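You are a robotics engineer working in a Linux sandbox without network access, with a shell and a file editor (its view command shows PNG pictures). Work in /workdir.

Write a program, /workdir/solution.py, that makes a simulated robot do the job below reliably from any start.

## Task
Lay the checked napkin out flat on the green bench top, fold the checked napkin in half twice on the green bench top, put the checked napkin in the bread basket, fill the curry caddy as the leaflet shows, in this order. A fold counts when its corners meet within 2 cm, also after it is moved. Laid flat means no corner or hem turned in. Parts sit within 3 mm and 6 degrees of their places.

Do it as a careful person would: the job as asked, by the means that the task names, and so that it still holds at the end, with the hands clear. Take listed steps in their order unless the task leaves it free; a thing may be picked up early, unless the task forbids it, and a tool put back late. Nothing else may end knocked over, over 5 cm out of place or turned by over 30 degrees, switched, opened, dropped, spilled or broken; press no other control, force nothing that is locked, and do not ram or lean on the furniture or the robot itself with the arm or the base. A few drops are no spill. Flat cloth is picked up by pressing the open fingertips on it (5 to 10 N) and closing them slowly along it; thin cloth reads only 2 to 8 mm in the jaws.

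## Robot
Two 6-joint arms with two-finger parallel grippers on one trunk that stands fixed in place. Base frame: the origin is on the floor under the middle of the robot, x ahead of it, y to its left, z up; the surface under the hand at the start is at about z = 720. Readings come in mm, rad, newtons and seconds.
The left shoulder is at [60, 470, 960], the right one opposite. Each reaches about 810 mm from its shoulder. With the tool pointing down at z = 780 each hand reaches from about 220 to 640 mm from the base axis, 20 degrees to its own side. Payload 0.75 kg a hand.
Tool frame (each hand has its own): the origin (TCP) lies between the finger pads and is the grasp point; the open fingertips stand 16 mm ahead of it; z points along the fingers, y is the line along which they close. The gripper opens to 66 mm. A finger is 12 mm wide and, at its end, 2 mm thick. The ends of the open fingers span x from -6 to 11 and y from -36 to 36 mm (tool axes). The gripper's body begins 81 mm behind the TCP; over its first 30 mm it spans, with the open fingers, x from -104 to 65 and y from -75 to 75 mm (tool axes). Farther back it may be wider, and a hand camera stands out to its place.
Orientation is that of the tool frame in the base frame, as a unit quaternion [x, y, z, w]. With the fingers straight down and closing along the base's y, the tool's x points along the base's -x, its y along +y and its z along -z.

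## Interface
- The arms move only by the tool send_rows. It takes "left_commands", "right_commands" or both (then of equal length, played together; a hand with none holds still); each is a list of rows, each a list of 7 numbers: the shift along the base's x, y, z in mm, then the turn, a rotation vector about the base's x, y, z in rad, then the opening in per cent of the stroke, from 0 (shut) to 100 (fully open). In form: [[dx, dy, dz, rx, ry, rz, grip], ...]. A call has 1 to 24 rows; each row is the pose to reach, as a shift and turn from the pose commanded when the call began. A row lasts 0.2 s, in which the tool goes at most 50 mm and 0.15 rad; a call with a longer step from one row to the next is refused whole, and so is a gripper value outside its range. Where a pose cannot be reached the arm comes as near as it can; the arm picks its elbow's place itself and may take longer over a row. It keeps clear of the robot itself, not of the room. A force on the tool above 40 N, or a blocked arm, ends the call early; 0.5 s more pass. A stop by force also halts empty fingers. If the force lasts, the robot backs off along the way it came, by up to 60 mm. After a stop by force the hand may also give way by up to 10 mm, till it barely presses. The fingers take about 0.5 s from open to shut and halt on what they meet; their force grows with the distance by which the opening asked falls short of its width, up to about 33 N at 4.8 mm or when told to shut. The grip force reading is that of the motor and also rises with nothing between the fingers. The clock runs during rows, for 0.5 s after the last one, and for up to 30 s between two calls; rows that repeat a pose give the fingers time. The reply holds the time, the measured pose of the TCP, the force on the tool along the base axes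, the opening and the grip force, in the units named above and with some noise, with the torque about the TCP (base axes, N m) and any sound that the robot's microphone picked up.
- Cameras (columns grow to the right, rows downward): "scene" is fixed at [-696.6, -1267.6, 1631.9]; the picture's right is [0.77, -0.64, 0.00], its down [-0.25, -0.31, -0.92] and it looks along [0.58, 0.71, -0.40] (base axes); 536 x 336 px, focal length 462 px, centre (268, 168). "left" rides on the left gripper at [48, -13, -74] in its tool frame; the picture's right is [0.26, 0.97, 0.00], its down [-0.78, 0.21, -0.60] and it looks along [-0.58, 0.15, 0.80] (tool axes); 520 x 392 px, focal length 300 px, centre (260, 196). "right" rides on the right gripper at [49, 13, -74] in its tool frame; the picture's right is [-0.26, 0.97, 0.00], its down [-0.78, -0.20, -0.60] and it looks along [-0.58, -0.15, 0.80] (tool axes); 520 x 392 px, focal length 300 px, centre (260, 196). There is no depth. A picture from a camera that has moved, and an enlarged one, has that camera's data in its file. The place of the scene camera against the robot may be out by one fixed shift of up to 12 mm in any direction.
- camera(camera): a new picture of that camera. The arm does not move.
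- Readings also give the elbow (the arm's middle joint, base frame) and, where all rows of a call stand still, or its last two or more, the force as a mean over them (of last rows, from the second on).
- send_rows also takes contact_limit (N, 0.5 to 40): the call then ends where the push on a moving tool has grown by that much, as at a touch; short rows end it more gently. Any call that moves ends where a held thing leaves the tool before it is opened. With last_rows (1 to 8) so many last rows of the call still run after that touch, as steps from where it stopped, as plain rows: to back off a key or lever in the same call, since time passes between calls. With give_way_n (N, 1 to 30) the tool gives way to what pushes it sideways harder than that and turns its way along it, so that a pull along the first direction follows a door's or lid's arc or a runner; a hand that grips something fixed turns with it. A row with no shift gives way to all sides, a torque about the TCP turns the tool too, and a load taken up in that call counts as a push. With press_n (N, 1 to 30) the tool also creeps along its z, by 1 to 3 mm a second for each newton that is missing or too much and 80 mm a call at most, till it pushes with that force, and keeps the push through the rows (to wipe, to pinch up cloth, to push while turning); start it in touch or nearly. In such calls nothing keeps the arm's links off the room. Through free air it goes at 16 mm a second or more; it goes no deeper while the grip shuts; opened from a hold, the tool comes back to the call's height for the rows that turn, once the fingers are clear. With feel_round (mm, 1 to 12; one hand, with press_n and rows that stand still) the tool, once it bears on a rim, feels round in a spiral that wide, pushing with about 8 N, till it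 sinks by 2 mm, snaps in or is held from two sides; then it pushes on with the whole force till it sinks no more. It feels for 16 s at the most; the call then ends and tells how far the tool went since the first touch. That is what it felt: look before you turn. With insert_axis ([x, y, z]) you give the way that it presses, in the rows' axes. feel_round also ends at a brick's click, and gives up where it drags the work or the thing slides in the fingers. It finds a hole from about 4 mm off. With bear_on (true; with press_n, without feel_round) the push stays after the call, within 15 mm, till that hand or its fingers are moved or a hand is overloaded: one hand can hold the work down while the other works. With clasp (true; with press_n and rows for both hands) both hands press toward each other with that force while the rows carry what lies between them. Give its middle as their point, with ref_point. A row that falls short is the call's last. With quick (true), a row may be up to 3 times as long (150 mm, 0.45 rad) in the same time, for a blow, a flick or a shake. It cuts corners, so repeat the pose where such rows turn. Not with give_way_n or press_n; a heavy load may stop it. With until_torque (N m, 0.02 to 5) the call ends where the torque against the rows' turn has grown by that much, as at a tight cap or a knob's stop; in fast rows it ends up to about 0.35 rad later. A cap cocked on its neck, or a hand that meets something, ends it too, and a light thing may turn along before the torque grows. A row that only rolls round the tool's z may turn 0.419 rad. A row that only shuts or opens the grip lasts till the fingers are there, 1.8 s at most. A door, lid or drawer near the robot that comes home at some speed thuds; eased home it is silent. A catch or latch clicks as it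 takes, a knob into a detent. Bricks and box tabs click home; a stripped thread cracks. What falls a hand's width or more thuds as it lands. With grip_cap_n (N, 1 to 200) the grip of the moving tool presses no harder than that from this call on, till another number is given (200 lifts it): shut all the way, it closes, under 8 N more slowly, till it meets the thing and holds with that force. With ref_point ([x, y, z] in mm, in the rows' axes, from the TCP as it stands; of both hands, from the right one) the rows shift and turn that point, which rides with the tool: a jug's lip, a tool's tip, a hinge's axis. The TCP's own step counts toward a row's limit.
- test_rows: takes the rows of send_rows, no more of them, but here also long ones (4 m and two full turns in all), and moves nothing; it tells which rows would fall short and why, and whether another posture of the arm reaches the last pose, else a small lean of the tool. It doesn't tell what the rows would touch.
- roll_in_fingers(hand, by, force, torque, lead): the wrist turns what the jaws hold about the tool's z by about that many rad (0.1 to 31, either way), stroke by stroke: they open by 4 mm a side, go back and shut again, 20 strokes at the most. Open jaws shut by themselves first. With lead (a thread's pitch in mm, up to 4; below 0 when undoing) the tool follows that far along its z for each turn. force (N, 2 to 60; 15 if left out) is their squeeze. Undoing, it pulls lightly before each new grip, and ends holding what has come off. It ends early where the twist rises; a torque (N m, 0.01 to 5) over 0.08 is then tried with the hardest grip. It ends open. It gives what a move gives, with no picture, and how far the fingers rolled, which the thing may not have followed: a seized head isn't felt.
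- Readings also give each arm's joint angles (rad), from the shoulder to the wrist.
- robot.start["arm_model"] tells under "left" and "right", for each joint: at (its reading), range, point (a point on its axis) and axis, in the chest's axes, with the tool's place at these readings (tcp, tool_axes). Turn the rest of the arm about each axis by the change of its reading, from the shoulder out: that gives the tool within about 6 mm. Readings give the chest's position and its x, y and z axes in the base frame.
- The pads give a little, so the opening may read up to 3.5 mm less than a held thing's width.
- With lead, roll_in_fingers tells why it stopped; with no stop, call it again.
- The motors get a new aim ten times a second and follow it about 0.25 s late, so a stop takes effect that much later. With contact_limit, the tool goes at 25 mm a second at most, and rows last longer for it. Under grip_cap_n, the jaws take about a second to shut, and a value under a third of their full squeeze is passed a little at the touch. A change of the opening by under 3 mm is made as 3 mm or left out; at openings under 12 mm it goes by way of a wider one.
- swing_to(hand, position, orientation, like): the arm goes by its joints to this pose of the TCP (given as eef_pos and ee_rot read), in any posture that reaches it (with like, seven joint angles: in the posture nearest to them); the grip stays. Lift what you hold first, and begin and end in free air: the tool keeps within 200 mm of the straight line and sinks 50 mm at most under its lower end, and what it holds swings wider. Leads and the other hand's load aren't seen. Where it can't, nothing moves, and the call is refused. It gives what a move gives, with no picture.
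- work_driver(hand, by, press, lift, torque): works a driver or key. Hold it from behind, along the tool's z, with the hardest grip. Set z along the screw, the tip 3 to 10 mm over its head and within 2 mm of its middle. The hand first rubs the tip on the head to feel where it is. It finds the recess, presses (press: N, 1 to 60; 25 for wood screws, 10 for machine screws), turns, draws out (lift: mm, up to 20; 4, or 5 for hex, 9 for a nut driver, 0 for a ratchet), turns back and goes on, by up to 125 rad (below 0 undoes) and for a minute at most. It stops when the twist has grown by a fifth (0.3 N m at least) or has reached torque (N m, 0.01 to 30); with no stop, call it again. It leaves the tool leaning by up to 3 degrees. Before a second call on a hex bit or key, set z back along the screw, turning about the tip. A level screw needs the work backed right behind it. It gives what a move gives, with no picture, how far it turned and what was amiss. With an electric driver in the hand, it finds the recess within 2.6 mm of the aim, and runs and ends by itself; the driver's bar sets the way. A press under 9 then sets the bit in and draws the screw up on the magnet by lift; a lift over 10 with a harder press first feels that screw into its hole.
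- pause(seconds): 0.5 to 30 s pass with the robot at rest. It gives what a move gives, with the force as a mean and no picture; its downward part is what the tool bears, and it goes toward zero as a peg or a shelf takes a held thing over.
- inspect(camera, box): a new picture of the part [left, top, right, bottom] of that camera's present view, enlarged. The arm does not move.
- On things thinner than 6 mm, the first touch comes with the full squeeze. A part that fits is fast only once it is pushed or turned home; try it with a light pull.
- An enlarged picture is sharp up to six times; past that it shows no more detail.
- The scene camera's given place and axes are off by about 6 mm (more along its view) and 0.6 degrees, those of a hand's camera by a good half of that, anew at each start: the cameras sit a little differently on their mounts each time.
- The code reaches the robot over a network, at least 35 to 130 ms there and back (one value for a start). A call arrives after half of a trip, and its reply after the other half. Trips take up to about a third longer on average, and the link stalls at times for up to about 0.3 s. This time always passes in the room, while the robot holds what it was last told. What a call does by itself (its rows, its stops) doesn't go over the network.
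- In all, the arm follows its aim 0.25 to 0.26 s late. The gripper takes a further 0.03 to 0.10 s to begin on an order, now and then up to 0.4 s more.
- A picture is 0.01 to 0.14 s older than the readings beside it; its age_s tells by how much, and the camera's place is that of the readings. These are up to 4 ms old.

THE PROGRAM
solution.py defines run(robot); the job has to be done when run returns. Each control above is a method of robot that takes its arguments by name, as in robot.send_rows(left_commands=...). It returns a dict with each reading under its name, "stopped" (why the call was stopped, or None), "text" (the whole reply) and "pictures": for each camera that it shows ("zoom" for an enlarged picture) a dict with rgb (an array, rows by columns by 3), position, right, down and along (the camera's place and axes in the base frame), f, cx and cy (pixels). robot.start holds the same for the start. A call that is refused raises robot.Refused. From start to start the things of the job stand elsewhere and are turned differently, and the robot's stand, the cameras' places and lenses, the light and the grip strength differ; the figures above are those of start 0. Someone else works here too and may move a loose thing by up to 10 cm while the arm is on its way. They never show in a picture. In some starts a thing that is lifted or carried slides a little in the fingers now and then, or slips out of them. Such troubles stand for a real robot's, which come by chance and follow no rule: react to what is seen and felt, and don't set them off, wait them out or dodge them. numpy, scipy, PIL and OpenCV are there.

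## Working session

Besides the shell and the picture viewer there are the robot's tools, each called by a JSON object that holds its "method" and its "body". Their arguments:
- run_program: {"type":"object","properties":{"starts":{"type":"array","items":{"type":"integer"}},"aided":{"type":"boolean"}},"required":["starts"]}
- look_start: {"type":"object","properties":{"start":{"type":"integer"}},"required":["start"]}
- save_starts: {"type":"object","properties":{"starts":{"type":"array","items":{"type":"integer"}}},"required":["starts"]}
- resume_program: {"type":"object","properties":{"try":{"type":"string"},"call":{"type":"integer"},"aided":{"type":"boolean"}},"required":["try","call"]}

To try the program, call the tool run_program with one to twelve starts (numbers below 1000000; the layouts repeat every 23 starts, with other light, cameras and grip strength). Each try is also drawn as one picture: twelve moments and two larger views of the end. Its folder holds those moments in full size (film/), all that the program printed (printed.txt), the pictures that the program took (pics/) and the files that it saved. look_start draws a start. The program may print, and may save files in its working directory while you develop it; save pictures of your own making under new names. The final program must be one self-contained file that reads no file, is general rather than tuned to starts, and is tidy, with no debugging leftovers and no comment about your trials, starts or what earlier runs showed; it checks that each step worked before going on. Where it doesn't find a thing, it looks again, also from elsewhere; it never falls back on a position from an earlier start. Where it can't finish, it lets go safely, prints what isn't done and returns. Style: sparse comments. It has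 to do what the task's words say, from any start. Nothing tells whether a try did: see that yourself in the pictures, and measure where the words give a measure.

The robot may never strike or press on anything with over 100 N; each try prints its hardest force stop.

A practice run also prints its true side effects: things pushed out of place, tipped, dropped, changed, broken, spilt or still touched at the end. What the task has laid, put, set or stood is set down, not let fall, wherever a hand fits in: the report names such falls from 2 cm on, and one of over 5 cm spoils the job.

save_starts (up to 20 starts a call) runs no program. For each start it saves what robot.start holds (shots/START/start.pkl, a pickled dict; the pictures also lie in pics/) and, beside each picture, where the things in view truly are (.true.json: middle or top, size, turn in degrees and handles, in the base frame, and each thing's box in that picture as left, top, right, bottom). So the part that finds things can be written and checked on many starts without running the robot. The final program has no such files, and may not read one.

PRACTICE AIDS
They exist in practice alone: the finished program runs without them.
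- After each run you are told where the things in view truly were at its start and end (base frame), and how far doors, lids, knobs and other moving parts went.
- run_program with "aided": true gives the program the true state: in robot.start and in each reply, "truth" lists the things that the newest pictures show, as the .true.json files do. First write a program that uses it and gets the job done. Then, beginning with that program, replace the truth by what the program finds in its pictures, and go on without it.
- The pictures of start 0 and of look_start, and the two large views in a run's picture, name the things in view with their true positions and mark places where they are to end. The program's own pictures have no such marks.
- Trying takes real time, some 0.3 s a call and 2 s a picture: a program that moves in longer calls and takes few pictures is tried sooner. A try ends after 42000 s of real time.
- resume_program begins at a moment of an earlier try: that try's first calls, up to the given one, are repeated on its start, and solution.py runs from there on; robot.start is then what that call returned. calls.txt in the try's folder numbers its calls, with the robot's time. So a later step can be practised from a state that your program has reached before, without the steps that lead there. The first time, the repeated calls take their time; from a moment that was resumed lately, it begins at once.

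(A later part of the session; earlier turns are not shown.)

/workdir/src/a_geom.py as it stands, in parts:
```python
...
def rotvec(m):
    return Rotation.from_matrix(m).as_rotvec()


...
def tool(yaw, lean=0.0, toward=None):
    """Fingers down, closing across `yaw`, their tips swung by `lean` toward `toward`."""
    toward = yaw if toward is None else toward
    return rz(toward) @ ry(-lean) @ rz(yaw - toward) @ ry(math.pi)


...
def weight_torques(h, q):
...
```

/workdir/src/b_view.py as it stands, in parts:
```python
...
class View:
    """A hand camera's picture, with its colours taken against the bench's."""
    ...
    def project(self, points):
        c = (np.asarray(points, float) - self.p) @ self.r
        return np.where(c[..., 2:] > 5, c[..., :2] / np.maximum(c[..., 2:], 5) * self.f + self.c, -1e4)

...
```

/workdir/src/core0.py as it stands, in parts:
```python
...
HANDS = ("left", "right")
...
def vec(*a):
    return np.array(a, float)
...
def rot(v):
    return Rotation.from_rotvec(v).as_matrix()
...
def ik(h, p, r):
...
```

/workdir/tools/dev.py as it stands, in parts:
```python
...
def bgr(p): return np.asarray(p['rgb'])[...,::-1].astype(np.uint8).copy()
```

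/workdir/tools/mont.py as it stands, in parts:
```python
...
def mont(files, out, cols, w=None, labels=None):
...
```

```bash
cd /workdir && cat src/b_view.py
```

```text
# ---------------------------------------------------------------- calibration

def nominal_mount(h):
    s = SIDE[h]
    right = unit(vec(-0.2558 * s, 0.9667, 0))
    along = vec(-0.5769, -0.1526 * s, 0.8025)
    along = unit(along - (along @ right) * right)
    return vec(48.5, 12.8 * s, -73.5), np.column_stack([right, np.cross(along, right), along])


class Arm:
    """How one arm and its camera truly lie against the motors' readings."""
    # joint zeros, give under weight, camera shift, camera turn
    SPREAD = vec(.012, .012, .015, .04, .04, .05, .001, .0015, .015, .015, 2.5, 2.5, 2.5, .008, .008, .008)

    def __init__(self, h):
        self.h = h
        self.x = np.zeros(16)
        self.mount = nominal_mount(h)

    def true(self, q, load=None):
        load = weight_torques(self.h, q) if load is None else load
        c = chain(self.h, q + self.x[:6] + np.r_[0, self.x[6:10], 0] * load)
        return c[2], c[5]

    def lens(self):
        return self.mount[0] + self.x[10:13], self.mount[1] @ rot(self.x[13:])

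    def reading_for(self, p, r):
        """The pose to be read when the tool truly stands at (p, r)."""
        pr, rr = p, r
        for _ in range(3):
            pt, rt = self.true(ik(self.h, pr, rr))
            pr, rr = pr + p - pt, r @ rt.T @ rr
        return pr, rr


# ---------------------------------------------------------------- pictures

def sample(img, uv, outside=0.0):
    uv = np.asarray(uv, np.float32)
    flat = uv.reshape(-1, 1, 2) if uv.ndim != 3 else uv
    out = cv2.remap(img.astype(np.float32), flat, None, cv2.INTER_LINEAR, borderValue=(outside,) * 4)
    return out.reshape(uv.shape[:-1] + img.shape[2:])


class View:
    """A hand camera's picture, with its colours taken against the bench's."""

    def __init__(self, arm, pic, tint=None):
        self.arm = arm
        self.f, self.c = pic["f"], vec(pic["cx"], pic["cy"])
        r = np.column_stack([pic["right"], pic["down"], pic["along"]]) @ arm.mount[1].T
        self.q = ik(arm.h, np.asarray(pic["position"], float) - r @ arm.mount[0], r)
        self.load = weight_torques(arm.h, self.q)
        self.rgb = cv2.GaussianBlur(np.asarray(pic["rgb"], np.float32), (0, 0), 0.7)
        log = np.log(self.rgb + 8)
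        a, b = log[..., 0] - log[..., 1], log[..., 2] - log[..., 1]
        green = (a < -0.03) & (a > -0.35) & (b < -0.05) & (b > -0.35) & (self.rgb[..., 1] > 45)
        if tint is not None:
            green &= np.hypot(a - tint[0], b - tint[1]) < 0.09
        if green.sum() > 3000 or tint is None:
            tint = [float(np.median(v[green])) if green.any() else v0
                    for v, v0 in ((a, -0.15), (b, -0.18), (self.rgb[..., 1], 110.0))]
        self.tint = tint
        self.a, self.b = a - tint[0], b - tint[1]
        self.light = self.rgb[..., 1] / tint[2]
        dark = (self.rgb.max(2) < 0.6 * tint[2]) & (abs(self.a - 0.17) < 0.13) & (self.b > 0.02)
        dark = cv2.morphologyEx(dark.astype(np.uint8), cv2.MORPH_OPEN, np.ones((5, 5), np.uint8))
        count, label, stats, _ = cv2.connectedComponentsWithStats(dark)
        self.dark = ((stats[:, 4] > 1200) & (np.arange(count) > 0))[label]
        self.free = 1.0 - cv2.dilate(self.dark.astype(np.float32), np.ones((7, 7), np.uint8))
        self.place()

    def place(self):
        (p, r), (shift, turn) = self.arm.true(self.q, self.load), self.arm.lens()
        self.p, self.r = p + r @ shift, r @ turn

    def project(self, points):
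        c = (np.asarray(points, float) - self.p) @ self.r
        return np.where(c[..., 2:] > 5, c[..., :2] / np.maximum(c[..., 2:], 5) * self.f + self.c, -1e4)

    def rays(self, uv):
        n = (np.asarray(uv, float) - self.c) / self.f
        return np.concatenate([n, np.ones_like(n[..., :1])], -1) @ self.r.T

    def onto(self, uv, height=0.0):
        d = self.rays(uv)
        return (self.p + d * (BENCH + height - self.p[2]) / np.minimum(d[..., 2:], -0.02))[..., :2]

    def pixels(self, xy, height=0.0):
        xy = np.asarray(xy, float)
        return self.project(np.concatenate([xy, np.full_like(xy[..., :1], BENCH + height)], -1))

    def mask(self, kind):
        a, b = self.a, self.b
        if kind == "bench":
            return (np.hypot(a - 0.01, b) < 0.1) & ~self.dark
        if kind == "red":
            return (a > 0.6) & (b > -0.6)
        if kind == "yellow":
            return (b < -0.48) & (a > 0.22) & (a < 0.65)
        if kind == "green":
            return (a < -0.1) | ((b < -0.18) & (a < 0.16))
        if kind == "wood":
            return (abs(a - 0.42) < 0.16) & (b < -0.12) & (b > -0.55)
        if kind == "grey":
            return (abs(a - 0.2) < 0.12) & (b > 0.0) & ~self.dark
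        return (a > 0.15) & (b > -0.07) & ~self.dark

    def vivid(self, colour):
        """How bright and pure a part's colour is, with the bench near zero."""
        red, green, blue = np.moveaxis(self.rgb * np.exp([-self.tint[0], 0, -self.tint[1]]) / self.tint[2], 2, 0)
        return {"red": red - green, "yellow": green - blue, "green": green - red}[colour]


# ---------------------------------------------------------------- pots, lids and rings

COLOURS = ("yellow", "red", "green")
# radius and height of the circle that is measured
ROUND = {"lid": (25.0, 8.5), "ring": (26.8, 24.0), "pot": (22.3, 42.0)}
TURN = np.array([heading(a) for a in np.linspace(0, 2 * math.pi, 48, endpoint=False)])


def fit_circle(points, centre, radius, slack=1.0):
    x = np.r_[centre, radius]
    for _ in range(8):
        d = points - x[:2]
        dist = np.linalg.norm(d, axis=1)
        miss = dist - x[2]
        w = 1 / (1 + (miss / slack) ** 2)
        jac = np.c_[d / dist[:, None], np.ones(len(d))]
        hold = np.diag([1e-3, 1e-3, 0.3])
        x += np.linalg.solve(jac.T @ (jac * w[:, None]) + hold, jac.T @ (w * miss) + hold @ vec(0, 0, radius - x[2]))
    return x[:2], x[2], abs(np.linalg.norm(points - x[:2], axis=1) - x[2])


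def fit_round(view, kind, colour, xy, height=None, reach=7.0):
    """Centre, radius and share of the outline found, for a rim or a lid near xy."""
    radius = ROUND[kind][0]
    height = ROUND[kind][1] if height is None else height
    vivid = view.vivid(colour)
    grain = max(0.5, norm(above(xy, height) - view.p) / view.f)
    half = max(2.0, 1.6 * grain)

    def response(centres, radii):
        def ring(r):
            uv = view.pixels(centres[:, None] + TURN[None] * np.reshape(r, (-1, 1, 1)), height)
            return sample(vivid, uv), sample(view.free, uv) > 0.99
        (inner, ok1), (outer, ok2) = ring(radii - half), ring(radii + half)
        if kind == "lid":
            return inner - outer, ok1 & ok2
        return ring(radii)[0] - (inner + outer) / 2, ok1 & ok2

    steps = np.arange(-reach, reach + 0.1, 1.0)
    grid = np.array([(i, j, k) for i in steps for j in steps for k in (-0.07, 0, 0.07)])
    value, ok = response(xy + grid[:, :2], radius * (1 + grid[:, 2]))
    best = grid[np.argmax((np.clip(value, -0.05, 0.2) * ok).sum(1))]
    xy, found = xy + best[:2], radius * (1 + best[2])
    share = 0.0
    for span in (2.5, 1.5):
        radii = found + np.linspace(-1, 1, 21) * max(span, 1.3 * grain)
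        value, ok = response(xy[None], radii)
        weight = np.maximum(value - 0.6 * value.max(0), 0)
        peak = value.argmax(0)
        good = ok.all(0) & (value.max(0) > 0.025) & (peak > 0) & (peak < 20)
        if good.sum() < 14:
            return None
        at = (weight * radii[:, None]).sum(0)[good] / weight.sum(0)[good]
        xy, found, miss = fit_circle(xy + TURN[good] * at[:, None], xy, radius, 0.5 * grain)
        share = (miss < 0.4 + 0.5 * grain).sum() / len(TURN)
    return xy, found, share


def share_of(view, kind, xy, radius, height):
    uv = view.pixels(xy + TURN * radius, height)
    free = sample(view.free, uv) > 0.99
    return float(sample(view.mask(kind), uv)[free].mean()) if free.sum() > 8 else 0.0


def looks_like(view, kind, colour, xy, scale=1.0):
    radius, height = ROUND[kind]
    if kind == "ring":
        hole = max(share_of(view, "wood", xy, 6, z) for z in (12, 24))
        return hole * min(1.0, 4 * share_of(view, "bench", xy, 56 * scale, 8))
    around = min(1.0, 2 * share_of(view, "bench", xy, 40 * scale, height / 2))
    if kind == "lid":
        knob = max(share_of(view, "grey", xy, 3, z) for z in (20, 24))
        return around * knob * share_of(view, colour, xy, 20 * scale, height)
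    return around * min(share_of(view, colour, xy, r * scale, height) for r in (3, 10, 22))


def find_parts(view):
    """The pots, lids and rings in a picture: {(kind, colour): (xy, quality)}."""
    found = {}
    for colour in COLOURS:
        blobs = cv2.morphologyEx(view.mask(colour).astype(np.uint8), cv2.MORPH_CLOSE, np.ones((3, 3), np.uint8))
        for outline in cv2.findContours(blobs, cv2.RETR_EXTERNAL, cv2.CHAIN_APPROX_NONE)[0]:
            if len(outline) < 30:
                continue
            for kind, (radius, height) in ROUND.items():
                pts = view.onto(cv2.convexHull(outline)[:, 0], height)
                centre, size = cv2.minEnclosingCircle(pts.astype(np.float32))
                out = np.array(centre) - view.p[:2]
                if not 19 < size < 75 or norm(out) > 2.2 * (view.p[2] - BENCH):
                    continue
                guess = centre + unit(out) * max(0.0, size - radius - 2) * (kind != "lid")
                fit = fit_round(view, kind, colour, guess)
                if fit is None or abs(fit[1] / radius - 1) > 0.17 or fit[2] < 0.45:
                    continue
                like = looks_like(view, kind, colour, fit[0], fit[1] / radius)
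                if like > 0.5:
                    if like * fit[2] > found.get((kind, colour), (0, 0))[1]:
                        found[kind, colour] = fit[0], like * fit[2], fit[1]
                    break
    return found


# ---------------------------------------------------------------- fingers and basket

def finger_marks(h, views):
    """Each open finger's tip and a point far back on its inner edge, in the left camera's pixels."""
    dark = (np.mean([v.dark for v in views], 0) > 0.6).astype(np.uint8)
    dark = dark if h == "left" else np.ascontiguousarray(dark[:, ::-1])
    outline = np.vstack(cv2.findContours(dark, cv2.RETR_LIST, cv2.CHAIN_APPROX_NONE)[0])[:, 0].astype(float)

    def edge(a, b):
        a, d = vec(*a), unit(vec(*b) - a)
        length = norm(vec(*b) - a)
        along = (outline - a) @ d
        pts = outline[(along > 0) & (along < length) & (abs((outline - a) @ perp(d)) < 26)]
        if len(pts) < 40:
            return None
        for limit in (8, 3, 1.5):
            line = cv2.fitLine(pts.astype(np.float32), cv2.DIST_L1, 0, 0.01, 0.01).ravel().astype(float)
            pts = pts[abs((pts - line[2:]) @ perp(line[:2])) < limit]
        return line[2:], line[:2]

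    marks = []
    for inner, top in ((((135, 165), (30, 370)), ((10, 118), (120, 110))),
                       (((358, 230), (385, 380)), ((395, 178), (505, 235)))):
        inner, top = edge(*inner), edge(*top)
        if inner is None or top is None:
            return None
        t = np.linalg.solve(np.column_stack([inner[1], -top[1]]), top[0] - inner[0])[0]
        marks += [inner[0] + t * inner[1], inner[0] + inner[1] * (370 - inner[0][1]) / inner[1][1]]
    return np.array(marks)


BASKET, BASKET_FOOT, BASKET_TOP, BASKET_ROUND = 225.0, 218.0, 32.0, 22.0


def box_distance(xy, pose, half, corner=0.0):
    """Signed distance of points from a rectangle with rounded corners at pose (x, y, yaw)."""
    d = abs((np.asarray(xy) - pose[:2]) @ rz(pose[2])[:2, :2]) - (np.asarray(half) - corner)
    return np.linalg.norm(np.maximum(d, 0), axis=-1) + np.minimum(d.max(-1), 0) - corner


def basket_edge(view):
    """Pixels where the wicker meets the bench."""
    wicker = (view.a > 0.22) & (view.a < 0.65) & (view.b < -0.12) & (view.b > -0.9)
    wicker = cv2.morphologyEx(wicker.astype(np.uint8), cv2.MORPH_OPEN, np.ones((3, 3), np.uint8))
    bench = cv2.blur(view.mask("bench").astype(np.float32), (9, 9))
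    edge = []
    for outline in cv2.findContours(wicker, cv2.RETR_EXTERNAL, cv2.CHAIN_APPROX_NONE)[0]:
        uv = outline[:, 0].astype(float)
        xy = view.onto(uv, BASKET_TOP)
        mid = xy.mean(0)
        if cv2.contourArea(xy.astype(np.float32)) < 6000 or mid[1] > 50 or not 200 < mid[0] < 800:
            continue
        inside = (uv > 2).all(1) & (uv < vec(*wicker.shape[::-1]) - 3).all(1)
        steep = np.linalg.norm(xy - view.p[:2], axis=1) < 1.2 * (view.p[2] - BENCH)
        edge.append(uv[(sample(bench, uv) > 0.15) & (sample(view.free, uv) > 0.99) & inside & steep])
    return np.vstack(edge + [np.zeros((0, 2))])


def off_basket(view, uv, pose):
    """How far these pixels lie outside the basket's outline, in mm."""
    return np.minimum(box_distance(view.onto(uv, BASKET_TOP), pose, BASKET / 2, BASKET_ROUND),
                      box_distance(view.onto(uv, 2.0), pose, BASKET_FOOT / 2, BASKET_ROUND))


def fit_basket(edges):
    """The basket's pose from (view, edge pixels) pairs, or None where they do not fix it."""
    edges = [(v, uv[::1 + len(uv) // 60]) for v, uv in edges if len(uv) > 40]
    if not edges:
        return None
    mid = np.vstack([v.onto(uv, BASKET_TOP) for v, uv in edges]).mean(0)
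    fits = [least_squares(lambda pose: np.concatenate([off_basket(v, uv, pose) for v, uv in edges]), [*(mid + shift), yaw],
                          loss="soft_l1", f_scale=3, x_scale=[100, 100, 1], max_nfev=15)
            for yaw in (0, 0.5, 1.05) for shift in (vec(0, -10), vec(50, -60), vec(-50, -60))]
    best = min(fits, key=lambda f: f.cost)
    firm = np.linalg.eigvalsh(best.jac[:, :2].T @ best.jac[:, :2])[0] > 0.5
    return best.x if firm and np.median(abs(best.fun)) < 15 else None


# ---------------------------------------------------------------- fitting the arms to what they see

RING_PITCH = 72.0
FINGER_MARKS = np.array([[3.95, -33, 30.83], [-4.97, -33, -53.49], [2.83, 33, 34.65], [-14.16, 33, -42.42]])


def off_fingers(arm, marks):
    flip = vec(1, -SIDE[arm.h], 1)
    shift, turn = arm.lens()
    c = (FINGER_MARKS * flip - shift) @ turn
    uv = c[:, :2] / c[:, 2:] * 300.2 * flip[1::-1] + vec(260, 196)
    across = [perp(unit(marks[i + 1] - marks[i])) for i in (0, 2)]
    return np.r_[uv[0] - marks[0], uv[2] - marks[2], (uv[1] - marks[1]) @ across[0], (uv[3] - marks[3]) @ across[1]]


def calibrate(arms, views, anchor=None):
    """Fits both arms, the parts and the basket to the pictures. Returns the parts' places and the basket's pose."""
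    seen = [(v, key, v.pixels(xy, ROUND[key[0]][1]), xy, good)
            for v in views for key, (xy, good, _) in find_parts(v).items()]
    places = {}
    for key in {s[1] for s in seen}:
        mine = [s for s in seen if s[1] == key]
        places[key] = max(mine, key=lambda s: sum(t[4] / (1 + (norm(s[3] - t[3]) / 25) ** 2) for t in mine))[3]
    seen = [s for s in seen if norm(s[3] - places[s[1]]) < 25 + 0.15 * norm(above(s[3]) - s[0].p)]
    keys = sorted(places)
    edges = [(v, uv[::1 + len(uv) // 24]) for v in views for uv in [basket_edge(v)] if len(uv) > 60]
    basket = fit_basket([(v, basket_edge(v)) for v in views])
    marks = {h: finger_marks(h, [v for v in views if v.arm is arms[h]]) for h in HANDS}
    rings = [keys.index(("ring", c)) for c in COLOURS if ("ring", c) in places]
    groups = [(v, [keys.index(s[1]) for s in seen if s[0] is v], np.array([s[2] for s in seen if s[0] is v])) for v in views]
    heights = vec(*[BENCH + ROUND[k[0]][1] for k in keys])

    def residual(x):
        out = [x[:32]]
        for i, h in enumerate(HANDS):
            arms[h].x = x[16 * i:16 * i + 16] * Arm.SPREAD
            if marks[h] is not None:
                out.append(off_fingers(arms[h], marks[h]) / 1.5)
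        points = np.c_[x[35:].reshape(-1, 2), heights]
        for v, index, uv in groups:
            v.place()
            if index:
                out.append(soften((v.project(points[index]) - uv).ravel() / 0.5))
        if basket is not None:
            out += [soften(off_basket(v, uv, x[32:35] * vec(1, 1, 0.01)) / 2.5) for v, uv in edges]
        if len(rings) == 3:
            out.append(soften((vec(*[norm(points[rings[1]] - points[i]) for i in rings[::2]]) - RING_PITCH) / 0.3))
        if anchor:
            out += [(points[i, :2] - anchor[k]) / 0.4 for i, k in enumerate(keys) if k in anchor]
            out.append((x[32:34] - anchor['basket'][:2]) / 0.4)
        return np.concatenate(out)

    def soften(e):
        return np.sign(e) * scale * np.sqrt(np.log1p((e / scale) ** 2))

    x = np.r_[np.concatenate([arms[h].x / Arm.SPREAD for h in HANDS]),
              np.zeros(3) if basket is None else basket * vec(1, 1, 100), np.ravel([places[k] for k in keys])]
    for scale in (30.0, 6.0, 2.0):
        x = least_squares(residual, x, method="lm", max_nfev=4 * len(x)).x
    calibrate.res = residual(x)
    return dict(zip(keys, x[35:].reshape(-1, 2))), None if basket is None else x[32:35] * vec(1, 1, 0.01)
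```

```bash
cd /workdir && cat src/core0.py && cat exp/e2.py exp/e3.py && cat tools/*.py
```

```text
import math
import numpy as np
import cv2
from scipy.spatial.transform import Rotation

HANDS = ("left", "right")
SIDE = {"left": -1.0, "right": 1.0}
LOW = np.array([-3.054, -1.815, 0.035, -3.054, -1.833, -3.054])
HIGH = np.array([3.054, 1.222, 3.107, 3.054, 2.199, 3.054])
UPPER, BEND, FORE, HAND = 305.9, 0.1963, 300.0, 200.0
UP = np.array([0.0, 0.0, 1.0])

def vec(*a):
    return np.array(a, float)
def unit(v):
    v = np.asarray(v, float)
    return v / (np.linalg.norm(v) + 1e-12)
def rot(v):
    return Rotation.from_rotvec(v).as_matrix()
def rotvec(m):
    return Rotation.from_matrix(m).as_rotvec()
def rz(a):
    c, s = math.cos(a), math.sin(a)
    return np.array([[c, -s, 0], [s, c, 0], [0, 0, 1.0]])
def ry(a):
    c, s = math.cos(a), math.sin(a)
    return np.array([[c, 0, s], [0, 1.0, 0], [-s, 0, c]])
def shoulder(h):
    return vec(60, -470 * SIDE[h], 960)
def tool(yaw, lean=0.0, toward=None):
    toward = yaw if toward is None else toward
    return rz(toward) @ ry(-lean) @ rz(yaw - toward) @ ry(math.pi)
def fk(h, q):
    s = SIDE[h]
    a = rz(s * q[0])
    f = a @ ry(q[1] + q[2])
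    r = f @ rz(s * q[3]) @ ry(q[4]) @ rz(s * q[5])
    return shoulder(h) + UPPER * (a @ ry(q[1] + BEND))[:, 2] + FORE * f[:, 2] + HAND * r[:, 2], r
def ik(h, p, r):
    s = SIDE[h]
    w = p - HAND * r[:, 2] - shoulder(h)
    d = np.linalg.norm(w)
    c = (d * d - UPPER ** 2 - FORE ** 2) / (2 * UPPER * FORE)
    if abs(c) > 1:
        return None
    e = math.acos(c)
    yaw = math.atan2(w[1], w[0])
    up = math.atan2(math.hypot(w[0], w[1]), w[2]) - math.atan2(FORE * math.sin(e), UPPER + FORE * c)
    m = (rz(yaw) @ ry(up + e)).T @ r
    return np.array([s * yaw, up - BEND, e + BEND, s * math.atan2(m[1, 2], m[0, 2]),
                     math.acos(np.clip(m[2, 2], -1, 1)), s * math.atan2(m[2, 1], -m[2, 0])])
def reachable(h, p, r, m=0.08):
    q = ik(h, p, r)
    return q is not None and (q > LOW + m).all() and (q < HIGH - m).all() and q[2] > 0.5 and q[4] > 0.25

class Rig:
    def __init__(self, robot):
        self.robot = robot
        self.take(robot.start)
        self.cmd = {h: self.pose(h) for h in HANDS}
        self.grip = {h: 100.0 if self.r[h + "_opening"] > 60 else 0.0 if self.r[h+"_grasp_force"]>5 else self.r[h + "_opening"]/.66 for h in HANDS}
        self.log = []
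    def take(self, r):
        self.last = r
        if "left_eef_pos" in r:
            self.r = r
        return r
    def pose(self, h):
        return np.array(self.r[h + "_eef_pos"], float), Rotation.from_quat(self.r[h + "_ee_rot"]).as_matrix()
    def joints(self, h):
        return np.delete(np.array(self.r[h + "_joint angles"], float), 2)
    def send(self, paths, **kw):
        """paths: hand -> list of (p, R, grip), one a row"""
        n = len(next(iter(paths.values())))
        for i in range(0, n, 24):
            args = {}
            for h, path in paths.items():
                p0, r0 = self.cmd[h]
                args[h + "_commands"] = [[*map(float, p - p0), *map(float, rotvec(r @ r0.T)), float(g)] for p, r, g in path[i:i + 24]]
            r = self.take(self.robot.send_rows(**args, **kw))
            short = "out of reach" in r["text"]
            for h, path in paths.items():
                p, R, g = path[min(i + 23, n - 1)]
                self.cmd[h] = self.pose(h) if (r["stopped"] or short) else (p, R)
                self.grip[h] = g
            extra = [l for l in r["text"].split("\n") if not l.startswith(("time_s", "left_", "right_", "chest", "left joints", "right joints"))]
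            if r["stopped"] or extra:
                print("  t=%.1f" % r["time_s"], r["stopped"], extra)
            if r["stopped"] or short:
                return False
        return True
    def rows(self, goals, step=45.0, turn=0.14, n=None):
        """goals: hand -> list of waypoints (p, R, grip); the same count for each hand"""
        out = {h: [] for h in goals}
        cur = {h: (*self.cmd[h], self.grip[h]) for h in goals}
        for k in range(len(next(iter(goals.values())))):
            nxt = {h: [c if w is None else w for c, w in zip(cur[h], g[k])] for h, g in goals.items()}
            m = n or max(1, *[math.ceil(max(np.linalg.norm(nxt[h][0] - cur[h][0]) / step, np.linalg.norm(rotvec(nxt[h][1] @ cur[h][1].T)) / turn)) for h in goals])
            for h in goals:
                (p0, r0, g0), (p1, r1, g1) = cur[h], nxt[h]
                v = rotvec(r1 @ r0.T)
                out[h] += [(p0 + (p1 - p0) * t, rot(v * t) @ r0, g0 + (g1 - g0) * t) for t in np.arange(1, m + 1) / m]
            cur = nxt
        return out
    def move(self, goals, step=45.0, turn=0.14, n=None, hold=0, **kw):
        paths = self.rows(goals, step, turn, n)
        return self.send({h: p + [p[-1]] * hold for h, p in paths.items()}, **kw)
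    def go(self, h, p=None, r=None, g=None, **kw):
        return self.move({h: [(p, r, g)]}, **kw)
    def look(self, cam, box=None):
        r = self.robot.camera(camera=cam) if box is None else self.robot.inspect(camera=cam, box=[int(b) for b in box])
        pic = dict(next(iter(r["pictures"].values())))
        pic["cam"] = cam
        pic["truth"] = r.get("truth")
        pic["read"] = {k: v for k, v in self.r.items() if k not in ("pictures", "truth", "text")}
        self.log.append(pic)
        return pic
    def show(self, h, tag=""):
        p, r = self.pose(h)
        print(tag, "t=%.1f" % self.r["time_s"], h, "pos", p, "err", np.round(p - self.cmd[h][0], 1), np.round(np.degrees(rotvec(r @ self.cmd[h][1].T)), 1),
              "F", self.r[h + "_force"], self.r.get(h + "_mean force", ""), "open", self.r[h + "_opening"], self.r[h + "_grasp_force"])
    def dump(self, name="log.pkl"):
        import pickle
        pickle.dump(self.log, open(name, "wb"))

import sys
class Tee:
    def __init__(s): s.f=open('log.txt','w')
    def write(s,x): s.f.write(x); s.f.flush()
    def flush(s): pass
def quiet():
    sys.stdout=Tee()
def napkin(g,cam='scene',box=None):
    p=g.look(cam,box)
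    for t in p['truth'] or []:
        if 'own_corners' in t:
            print('napkin',t['own_corners'],t['lies_open'],t['top_z']); return np.array(t['own_corners'])
def scene_zoom(g,c=(420,50,850),r=330):
    p=g.robot.start['pictures']['scene'] if 'scene' in g.robot.start.get('pictures',{}) else g.look('scene')
    X=vec(*c)-p['position']; z=X@p['along']; u=p['cx']+p['f']*(X@p['right'])/z; v=p['cy']+p['f']*(X@p['down'])/z; k=p['f']*r/z
    return napkin(g,'scene',[max(0,u-k*1.5),max(0,v-k),min(536,u+k*1.5),min(336,v+k)])
def bearing(h,p):
    d=np.asarray(p)[:2]-shoulder(h)[:2]; return math.atan2(d[1],d[0])
def lean_for(h,tips,yaw):
    for lean in np.arange(0,0.85,0.05):
        r=tool(yaw,lean)
        if all(reachable(h,t-16*r[:,2],r) for t in tips): return r
    print('unreachable',h,tips); return r
def run(robot):
    quiet()
    g = Rig(robot)
    C=scene_zoom(g); mid=C.mean(0)
    T={'right':C[2],'left':C[3]}; R={}
    for h in HANDS:
        t=T[h].copy(); t[:2]+=15*unit(mid[:2]-t[:2]); t[2]=720; T[h]=t
        R[h]=lean_for(h,[t,t+100*UP],bearing(h,t))
    g.move({h:[(T[h]+100*UP-16*R[h][:,2],R[h],60)] for h in HANDS},hold=1)
    for h in HANDS: g.look(h)
    g.move({h:[(T[h]-30*R[h][:,2],R[h],60)] for h in HANDS},hold=1)
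    for h in HANDS: g.show(h); g.look(h)
    r=g.take(robot.send_rows(left_commands=[[0]*6+[60]]*8,right_commands=[[0]*6+[60]]*8,press_n=6)); print(r['text'])
    for h in HANDS: g.show(h); g.look(h)
    rows=[[0]*6+[x] for x in np.linspace(55,0,8)]+[[0]*7]
    r=g.take(robot.send_rows(left_commands=rows,right_commands=rows,press_n=6)); print(r['text'])
    for h in HANDS: g.show(h); g.look(h); g.cmd[h]=g.pose(h); g.grip[h]=0
    g.move({h:[(g.cmd[h][0]+60*UP,None,0)] for h in HANDS},step=20,hold=1)
    for h in HANDS: g.show(h); g.look(h)
    scene_zoom(g)
    P={'left':vec(430,170,1090),'right':vec(430,-90,1090)}
    for h in HANDS: R[h]=lean_for(h,[P[h]],bearing(h,P[h]))
    g.move({h:[(P[h]-16*R[h][:,2],R[h],0)] for h in HANDS},step=35,hold=3)
    for h in HANDS: g.show(h); g.look(h)
    scene_zoom(g)
    g.dump()
def run(robot):
    quiet()
    import time
    g = Rig(robot); t0=time.time()
    for h in HANDS:
        p=dict(robot.start['pictures'][h]); p['cam']=h; p['truth']=robot.start.get('truth'); g.log.append(p)
    S=[(((300,450,1100),0,-.35),((300,-220,1100),.5,-.15)),
       (((400,480,1020),.9,-.3),((330,20,1080),1.2,.45)),
       (((300,330,1060),-.5,-.25),((280,-40,980),.6,.1)),
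       (((280,440,1150),-.2,-.2),((273,-138,1216),1.73,.2,.06)),
       (((265,183,1244),-.09,.31,-1.93),((350,-300,1100),0.9,-.3)),
       (((388,85,1245),1.24,.92,-1.62),((330,-330,1000),0.2,-.3))]
    for i,(l,r) in enumerate(S):
        g.move({'left':[(vec(*l[0]),tool(*l[1:]),100)],'right':[(vec(*r[0]),tool(*r[1:]),100)]},step=49,turn=.147,hold=1)
        for h in HANDS:
            g.show(h); p=g.look(h)
            if (h,i) in (('right',3),('left',4),('left',5)):
                c=napkin(g); c=np.array([t['centre'] for t in g.log[-1]['truth'] if 'own_corners' in t][0]); g.log.pop()
                X=c-p['position']; z=X@p['along']; u=260+300*(X@p['right'])/z; v=196+300*(X@p['down'])/z
                g.look(h,[max(0,u-104),max(0,v-78),min(520,u+104),min(392,v+78)])
    g.dump(); print(time.time()-t0)
import sys,pickle,glob,os,time,json
sys.path.insert(0,'/workdir/tools')
from mont import mont
for _f in sorted(glob.glob('/workdir/src/[a-y]_*.py')): exec(compile(open(_f).read(),_f,'exec'))
np.set_printoptions(precision=2,suppress=True,linewidth=200)
def truth_parts(truth):
    o={}
    for t in truth:
        n=t['name'].split()
        if n[-1] in('pot','lid'): o[n[-1],n[0]]=np.array(t['centre'][:2])
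        if t['name']=='bread basket': o['basket']=np.r_[t['centre'][:2],math.radians(t['yaw'])]
        if n[-1]=='caddy':
            for k,c in enumerate(COLOURS): o['ring',c]=np.array(t['centre'][:2])+(k-1)*72*heading(math.radians(t['yaw']))
    return o
def bgr(p): return np.asarray(p['rgb'])[...,::-1].astype(np.uint8).copy()
import sys, cv2, numpy as np
def mont(files, out, cols, w=None, labels=None):
    ims=[]
    for i,f in enumerate(files):
        im=cv2.imread(f) if isinstance(f,str) else f.copy()
        if w: im=cv2.resize(im,(w,int(im.shape[0]*w/im.shape[1])),interpolation=cv2.INTER_AREA if w<im.shape[1] else cv2.INTER_CUBIC)
        lab=labels[i] if labels else (f[-30:] if isinstance(f,str) else str(i))
        cv2.putText(im,lab,(3,12),0,0.4,(0,0,0),3);cv2.putText(im,lab,(3,12),0,0.4,(0,255,255),1)
        ims.append(im)
    H=max(i.shape[0] for i in ims);W=max(i.shape[1] for i in ims)
    rows=(len(ims)+cols-1)//cols
    o=np.zeros((rows*H,cols*W,3),np.uint8)
    for k,im in enumerate(ims):
        r,c=divmod(k,cols);o[r*H:r*H+im.shape[0],c*W:c*W+im.shape[1]]=im
    cv2.imwrite(out,o)
if __name__=='__main__':
    mont(sys.argv[4:],sys.argv[1],int(sys.argv[2]),int(sys.argv[3]))
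import sys,pickle,cv2,numpy as np
sys.path.insert(0,'/workdir/tools')
from mont import mont
def proj(p,X):
    X=np.atleast_2d(np.array(X,float))-np.array(p['position'])
    z=X@np.array(p['along'])
    return np.c_[p['cx']+p['f']*(X@np.array(p['right']))/z,p['cy']+p['f']*(X@np.array(p['down']))/z]
def draw(p,truth=None):
    im=cv2.cvtColor(np.asarray(p['rgb']),cv2.COLOR_RGB2BGR).copy()
    for t in truth or p.get('truth') or []:
        n=t['name']
        if n.endswith('pot') or n.endswith('lid'):
            a=np.linspace(0,6.283,24); r=t['size'][0]/2; z=t['foot_top_z'][1] if n.endswith('pot') else t['foot_top_z'][0]+6
            P=proj(p,np.c_[t['centre'][0]+r*np.cos(a),t['centre'][1]+r*np.sin(a),0*a+z])
            if np.abs(P).max()<5000: cv2.polylines(im,[P.astype(np.int32)],True,(255,255,0),1)
        if 'own_corners' in t:
            for i,q in enumerate(proj(p,t['own_corners'])):
                if np.abs(q).max()<5000:
                    cv2.circle(im,tuple(q.astype(int)),3,(255,0,0),-1);cv2.putText(im,str(i),tuple(q.astype(int)+4),0,.5,(255,0,0),1)
    return im
if __name__=='__main__':
    L=pickle.load(open(sys.argv[1],'rb'))
    idx=eval(sys.argv[2])
    mont([draw(L[i]) for i in idx],'/workdir/view/a.png',int(sys.argv[3]),int(sys.argv[4]),[str(i) for i in idx])
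```

```bash
cd /workdir && cat > /tmp/v1.py <<'E'
import sys; sys.path.insert(0,'/workdir/tools')
from dev import *
cal=pickle.load(open('cal006.pkl','rb'))
print(type(cal), list(cal)[:3] if hasattr(cal,'__iter__') else None)
ims=[];lab=[]
for s in range(12):
    L=pickle.load(open(f'runs/006_start{s}/log.pkl','rb'))
    Z=[p for p in L if p['f']>301 and p['cam']!='scene']
    p=Z[-1]
    a=Arm(p['cam']); a.x=cal[s][p['cam']] if isinstance(cal[s],dict) else None
    v=View(a,p); im=bgr(p)
    for t in p['truth']:
        if 'own_corners' in t:
            for i,q in enumerate(v.project(np.array(t['own_corners']))):
                cv2.circle(im,tuple(q.astype(int)),4,(255,0,0),-1);cv2.putText(im,f"{i}:{t['own_corners'][i][2]-720:.0f}",tuple(q.astype(int)+6),0,.6,(255,0,0),2)
    ims.append(im);lab.append(str(s))
mont(ims,'view/a.png',4,480,lab)
E
python3 /tmp/v1.py
```

```text
<class 'dict'> [0, 1, 2]
```

View /workdir/view/a.png

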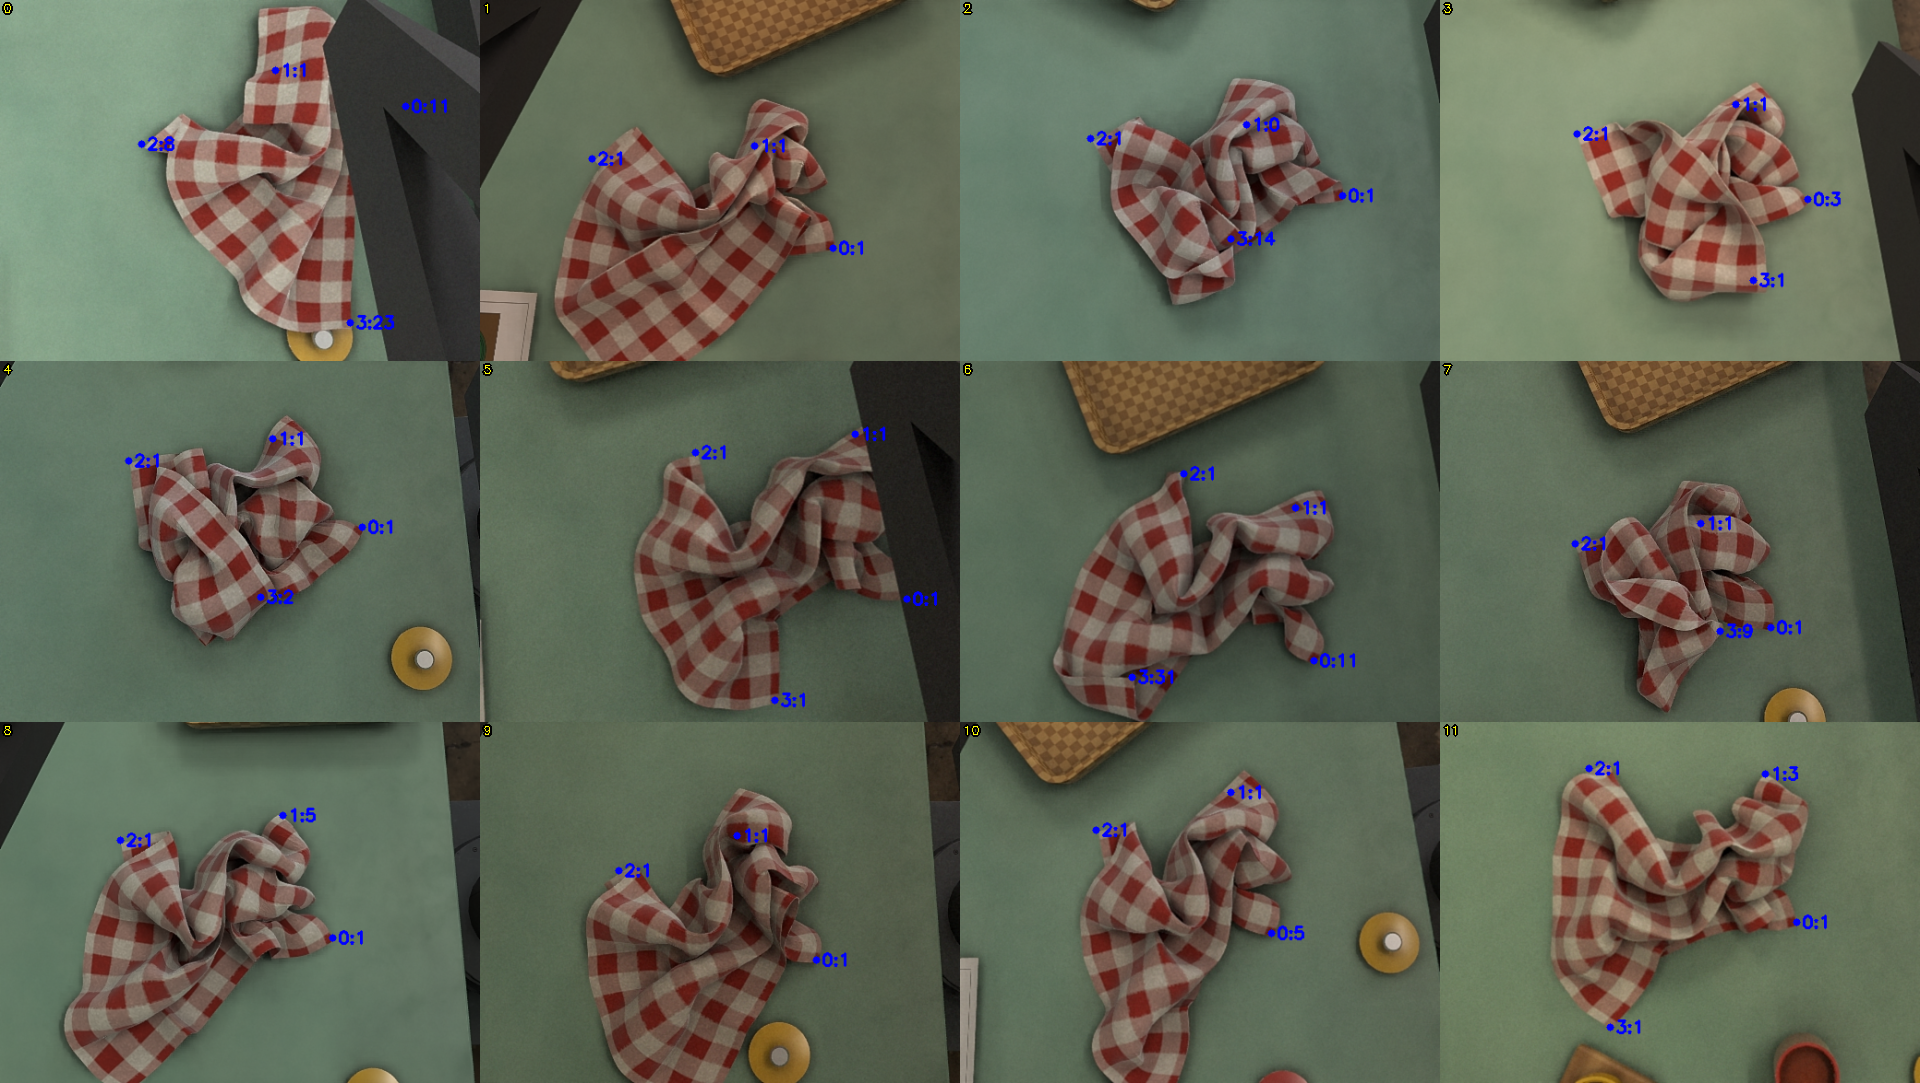

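```bash
cd /workdir && cat > /tmp/v2.py <<'E'
import sys; sys.path.insert(0,'/workdir/tools')
from dev import *
S=[(((300,450,1100),0,-.35),((300,-220,1100),.5,-.15)),
       (((400,480,1020),.9,-.3),((330,20,1080),1.2,.45)),
       (((300,330,1060),-.5,-.25),((280,-40,980),.6,.1)),
       (((280,440,1150),-.2,-.2),((273,-138,1216),1.73,.2,.06)),
       (((265,183,1244),-.09,.31,-1.93),((350,-300,1100),0.9,-.3)),
       (((388,85,1245),1.24,.92,-1.62),((330,-330,1000),0.2,-.3))]
for s in (0,1,2):
    L=pickle.load(open(f'runs/006_start{s}/log.pkl','rb'))
    st=pickle.load(open(f'shots/{s}/start.pkl','rb'))
    for k,h in enumerate(HANDS):
        P=[p for p in L[2:] if p['cam']==h and p['f']<301]
        prev=(np.array(st[h+'_eef_pos']),Rotation.from_quat(st[h+'_ee_rot']).as_matrix())
        print(s,h,prev[0],np.degrees(rotvec(prev[1]@tool(0).T)))
        for i,p in enumerate(P):
            g=S[i][k]; P1,R1=vec(*g[0]),tool(*g[1:])
            qc=ik(h,P1,R1); t=0.9; qb=ik(h,prev[0]+(P1-prev[0])*t,rot(rotvec(R1@prev[1].T)*t)@prev[1])
            v=View(Arm(h),p)
            print('  ',np.degrees(v.q-qc),np.sign(qc-qb).astype(int),weight_torques(h,qc)[1:5], p['read'][h+'_force'])
            prev=P1,R1
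E
python3 /tmp/v2.py; cat runs/005_start1/log.txt | cut -c1-260 | head -70
```

```text
0 left [346.4 461.7 988.3] [0.11 1.03 0.23]
   [-0.22  0.06 -0.03 -0.14 -0.21 -0.29] [ 1  1 -1  1  1  1] [-3.61 -3.41  0.02  0.26] [-3.5, 0.4, -1.8]
   [ 0.56  0.07 -0.02 -0.69  0.14  0.03] [-1  1 -1  1 -1  1] [-5.13 -3.48  0.15  0.16] [-3.9, 0.4, -1.8]
   [-0.35  0.86 -0.23  0.19 -0.16 -0.  ] [ 1 -1 -1 -1  1 -1] [-4.03 -3.49  0.    0.19] [1.3, -1.5, -0.1]
   [ 0.24  1.06 -0.28  0.03 -0.09  0.12] [-1 -1 -1 -1  1 -1] [-2.86 -3.39 -0.01  0.15] [-0.1, -0.5, -2.4]
   [-0.25  0.7  -0.88 -0.76  0.74 -0.38] [ 1  1 -1  1  1  1] [-4.66 -3.04  0.17 -0.13] [-3.9, 3.4, -5.4]
   [ 0.31  1.97 -3.42 -1.41  2.02  1.3 ] [ 1  1  1  1 -1  1] [-6.27 -3.61  0.46 -0.38] [0.9, -0.7, 2.2]
0 right [287.    4.8 967.7] [-1.26  0.57  0.46]
   [-0.28  1.25 -2.14  1.02  1.06  0.3 ] [-1 -1  1 -1  1 -1] [-5.07 -3.53  0.03  0.11] [3.7, 5.0, 2.4]
   [-0.67  1.29 -2.54  1.5   2.86 -0.14] [ 1  1 -1  1 -1 -1] [-7.44 -3.95  0.05 -0.32] [-5.1, -6.2, -3.2]
   [-0.6   0.69 -0.52  1.03  0.41 -0.97] [1 1 1 1 1 1] [-7.01 -3.72 -0.04 -0.06] [3.1, 6.4, 0.4]
   [-0.42  4.99 -9.85  1.24  6.23 -0.48] [-1  1 -1 -1  1 -1] [-5.59 -3.07 -0.1  -0.09] [-3.4, -5.6, -5.7]
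   [-0.48  1.24 -3.36  1.44  2.7  -0.27] [-1  1  1  1 -1  1] [-5.29 -3.43 -0.07  0.21] [2.0, 0.6, 2.8]
   [-0.5   0.41 -1.47  1.13  1.46 -0.33] [-1 -1  1  1 -1  1] [-4.72 -3.37  0.05  0.22] [4.1, 2.1, 0.8]
1 left [ 293.1  351.2 1043.8] [0.46 0.92 0.  ]
   [-0.06 -0.09 -0.11  0.49  0.14  0.17] [-1  1 -1 -1  1 -1] [-3.61 -3.41  0.02  0.26] [-3.0, -0.3, -2.0]
   [ 0.46 -0.46  0.89 -0.47 -0.17 -0.05] [-1  1 -1  1 -1  1] [-5.13 -3.48  0.15  0.16] [-3.5, -0.8, -1.6]
   [-0.41  0.69  0.28  0.4  -0.09  0.37] [ 1 -1 -1 -1  1 -1] [-4.03 -3.49  0.    0.19] [0.9, -1.4, -1.3]
   [-0.25  0.87 -0.21  0.72  0.32 -0.02] [-1 -1 -1 -1  1 -1] [-2.86 -3.39 -0.01  0.15] [-0.6, -0.9, -1.9]
   [-0.09  0.77 -1.33 -0.41  0.64  0.37] [ 1  1 -1  1  1  1] [-4.66 -3.04  0.17 -0.13] [-2.5, 3.1, -4.6]
   [ 0.46  1.1  -2.37 -1.68  1.36  1.47] [ 1  1  1  1 -1  1] [-6.27 -3.61  0.46 -0.38] [-0.9, 0.8, 0.9]
1 right [286.8  -3.8 928.5] [-1.26  0.46  0.34]
   [-0.07  1.82 -1.85  1.29  1.1   0.65] [-1 -1 -1 -1  1 -1] [-5.07 -3.53  0.03  0.11] [-0.8, 0.3, -2.5]
   [-0.82  0.89 -1.48  1.78  2.1  -0.63] [ 1  1 -1  1 -1 -1] [-7.44 -3.95  0.05 -0.32] [-3.9, -7.3, -2.8]
   [-0.76  0.8  -0.56  1.12  0.49 -1.12] [1 1 1 1 1 1] [-7.01 -3.72 -0.04 -0.06] [1.9, 3.8, 0.6]
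   [ -0.61   6.11 -11.37   1.06   6.57  -1.11] [-1  1 -1 -1  1 -1] [-5.59 -3.07 -0.1  -0.09] [0.3, 1.2, 1.5]
   [-0.28  1.12 -2.94  1.44  2.37 -0.45] [-1  1  1  1 -1  1] [-5.29 -3.43 -0.07  0.21] [1.9, 1.9, 1.7]
   [ 0.08  0.42 -1.36  1.01  1.28 -0.08] [-1 -1  1  1 -1  1] [-4.72 -3.37  0.05  0.22] [3.8, 2.4, 0.7]
2 left [341.9 465.4 973.1] [0.   1.03 0.  ]
   [-0.37  0.04 -0.14 -0.23 -0.24 -0.31] [ 1  1 -1  1  1  1] [-3.61 -3.41  0.02  0.26] [-2.6, -0.2, -3.1]
   [ 0.61  0.21 -0.01 -0.96  0.41  0.22] [-1  1 -1  1 -1  1] [-5.13 -3.48  0.15  0.16] [-4.2, -1.1, -0.8]
   [-0.43  0.72 -0.07 -0.08 -0.08  0.15] [ 1 -1 -1 -1  1 -1] [-4.03 -3.49  0.    0.19] [1.2, -0.6, 0.1]
   [ 0.2   0.86 -0.18 -0.02  0.   -0.02] [-1 -1 -1 -1  1 -1] [-2.86 -3.39 -0.01  0.15] [-0.5, -0.9, -2.4]
   [-0.14  0.81 -0.93 -0.69  0.75 -0.03] [ 1  1 -1  1  1  1] [-4.66 -3.04  0.17 -0.13] [-1.8, 1.4, -3.5]
   [ 0.18  1.98 -3.6  -1.47  2.38  1.5 ] [ 1  1  1  1 -1  1] [-6.27 -3.61  0.46 -0.38] [1.3, -1.9, 2.0]
2 right [284.1  31.6 927.7] [-1.26  0.57  0.34]
   [-0.46  1.23 -2.54  1.23  1.72  0.23] [-1 -1 -1 -1  1 -1] [-5.07 -3.53  0.03  0.11] [1.8, 2.6, 0.8]
   [-0.78  1.03 -2.31  1.44  2.62 -0.43] [ 1  1 -1  1 -1 -1] [-7.44 -3.95  0.05 -0.32] [-3.6, -7.1, -2.5]
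   [-0.58  0.91 -1.06  1.    0.81 -0.9 ] [1 1 1 1 1 1] [-7.01 -3.72 -0.04 -0.06] [2.4, 4.1, 1.6]
   [ -0.59   5.32 -10.5    1.3    6.45  -1.14] [-1  1 -1 -1  1 -1] [-5.59 -3.07 -0.1  -0.09] [-3.9, -5.6, -5.7]
   [-0.4   1.47 -3.45  1.33  2.8  -0.52] [-1  1  1  1 -1  1] [-5.29 -3.43 -0.07  0.21] [1.7, 1.5, 2.2]
   [-0.22  0.36 -1.6   0.97  1.71 -0.41] [-1 -1  1  1 -1  1] [-4.72 -3.37  0.05  0.22] [4.1, 2.8, 1.7]
napkin [[390.0, 54.0, 721.0], [454.0, -44.0, 721.0], [602.0, -44.0, 721.0], [570.0, 167.0, 721.0]] 0.35 782.0
 t=4.2 left pos [558.6 158.2 747.3] err [-2.2  3.1 -2.6] [-0.2  0.4  0.3] F [0.0, 0.4, 1.1]  open 40.0 0.1
 t=4.2 right pos [574.6 -46.  748.6] err [-2.5 -0.5  3.8] [0.7 1.1 0.6] F [1.0, 0.2, 1.8]  open 40.0 0.0
time_s: 6.5
left_eef_pos: [556.8, 159.2, 736.4]
left_ee_rot: [0.274, 0.961, -0.015, 0.041]
left_force: [-10.3, 5.7, 9.7]
left_mean force: [-6.18, 4.55, 6.14]
left_moment: [0.19, -0.02, 0.09]
left_opening: 40.0
left_grasp_force: 0.1
left_joint angles: [0.557, 1.073, 0.0, 0.894, 0.007, 1.089, -0.003]
left_elbow: [308.0, 316.0, 1051.0]
right_eef_pos: [577.3, -43.9, 738.2]
right_ee_rot: [-0.325, 0.9, 0.109, 0.268]
right_force: [-7.4, -7.4, 5.9]
right_mean force: [-7.67, -6.2, 5.35]
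right_moment: [-0.09, -0.05, -0.13]
right_opening: 40.0
right_grasp_force: 0.0
right_joint angles: [0.681, 1.096, 0.0, 0.958, 0.058, 0.503, -0.054]
right_elbow: [288.8, -284.9, 1044.1]
left joints allow a turn about the tool's z of: [2.967, -2.967]
right joints allow a turn about the tool's z of: [3.142, -2.967]
chest position: [-0.5, -0.1, 960.0]
chest axes: [[1.0, 0.0, 0.0004], [0.0, 1.0, 0.0], [-0.0004, 0.0, 1.0]]
 t=6.5 left pos [556.8 159.2 736.4] err [ -4.    4.1 -13.5] [0.1 0.8 0.3] F [-10.3, 5.7, 9.7] [-6.18, 4.55, 6.14] open 40.0 0.1
 t=6.5 right pos [577.3 -43.9 738.2] err [ 0.2  1.6 -6.6] [0.5 1.4 0.7] F [-7.4, -7.4, 5.9] [-7.67, -6.2, 5.35] open 40.0 0.0
time_s: 15.7
left_eef_pos: [559.0, 156.4, 736.3]
left_ee_rot: [0.276, 0.96, -0.018, 0.047]
left_force: [-3.3, 2.2, 0.8]
left_mean force: [-7.41, 6.28, 7.51]
left_moment: [-0.04, 0.0, 0.01]
left_opening: 5.9
left_grasp_force: 0.0
left_joint angles: [0.559, 1.079, 0.0, 0.883, 0.01, 1.082, -0.007]
left_elbow: [308.0, 314.9, 1049.0]
right_eef_pos: [587.9, -35.6, 738.6]
right_ee_rot: [-0.323, 0.896, 0.113, 0.282]
right_force: [1.9, 2.2, 1.1]
right_mean force: [-6.48, -5.36, 7.56]
right_moment: [-0.06, 0.04, 0.0]
right_opening: 6.2
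right_grasp_force: 0.1
right_joint angles: [0.681, 1.141, 0.0, 0.873, 0.054, 0.513, -0.051]
right_elbow: [290.9, -283.1, 1030.8]
left joints allow a turn about the tool's z of: [2.967, -2.967]
right joints allow a turn about the tool's z of: [3.142, -2.967]
chest position: [-0.2, -0.1, 960.0]
chest axes: [[1.0, 0.0, 0.0001], [0.0, 1.0, 0.0], [-0.0001, 0.0, 1.0]]
stopped in row 7 (right hand): the held thing left the tool; the commanded pose is now the measured one
 t=15.7 left pos [559.  156.4 736.3] err [ -1.8   1.3 -13.6] [-0.4  0.2  0.1] F [-3.3, 2.2, 0.8] [-7.41, 6.28, 7.51] open 5.9 0.0
 t=15.7 right pos [587.9 -35.6 738.6] err [10.8  9.9 -6.2] [ 1.5 -0.   0.6] F [1.9, 2.2, 1.1] [-6.48, -5.36, 7.56] open 6.2 0.1
 t=17.2 left pos [556.2 158.2 783.9] err [ -2.8   1.8 -12.4] [ 0.5  0.9 -0. ] F [4.2, -3.0, -2.9]  open 0.0 6.7
 t=17.2 right pos [587.2 -35.5 786.7] err [ -0.7   0.1 -11.9] [-0.7  0.6  0.3] F [6.6, 4.6, -2.6]  open 2.0 33.1
napkin [[387.0, 53.0, 721.0], [454.0, -44.0, 721.0], [614.0, -59.0, 755.0], [596.0, 157.0, 721.0]] 0.36 787.0
 t=20.8 left pos [ 438.7  167.  1112.8] err [ 8.7 -3.   6.8] [-0.1 -0.1  0.5] F [-5.2, 5.5, -4.0] [-5.28, 4.46, -3.45] open 0.0 7.5
 t=20.8 right pos [ 436.2  -91.9 1114. ] err [8.4 0.4 8.3] [ 0.3 -0.3  0. ] F [-4.8, -5.4, -3.5] [-4.61, -4.88, -3.14] open 2.0 32.6
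napkin [[519.0, -27.0, 724.0], [399.0, -108.0, 796.0], [452.0, -136.0, 1093.0], [419.0, -110.0, 888.0]] 0.11 1118.0
```

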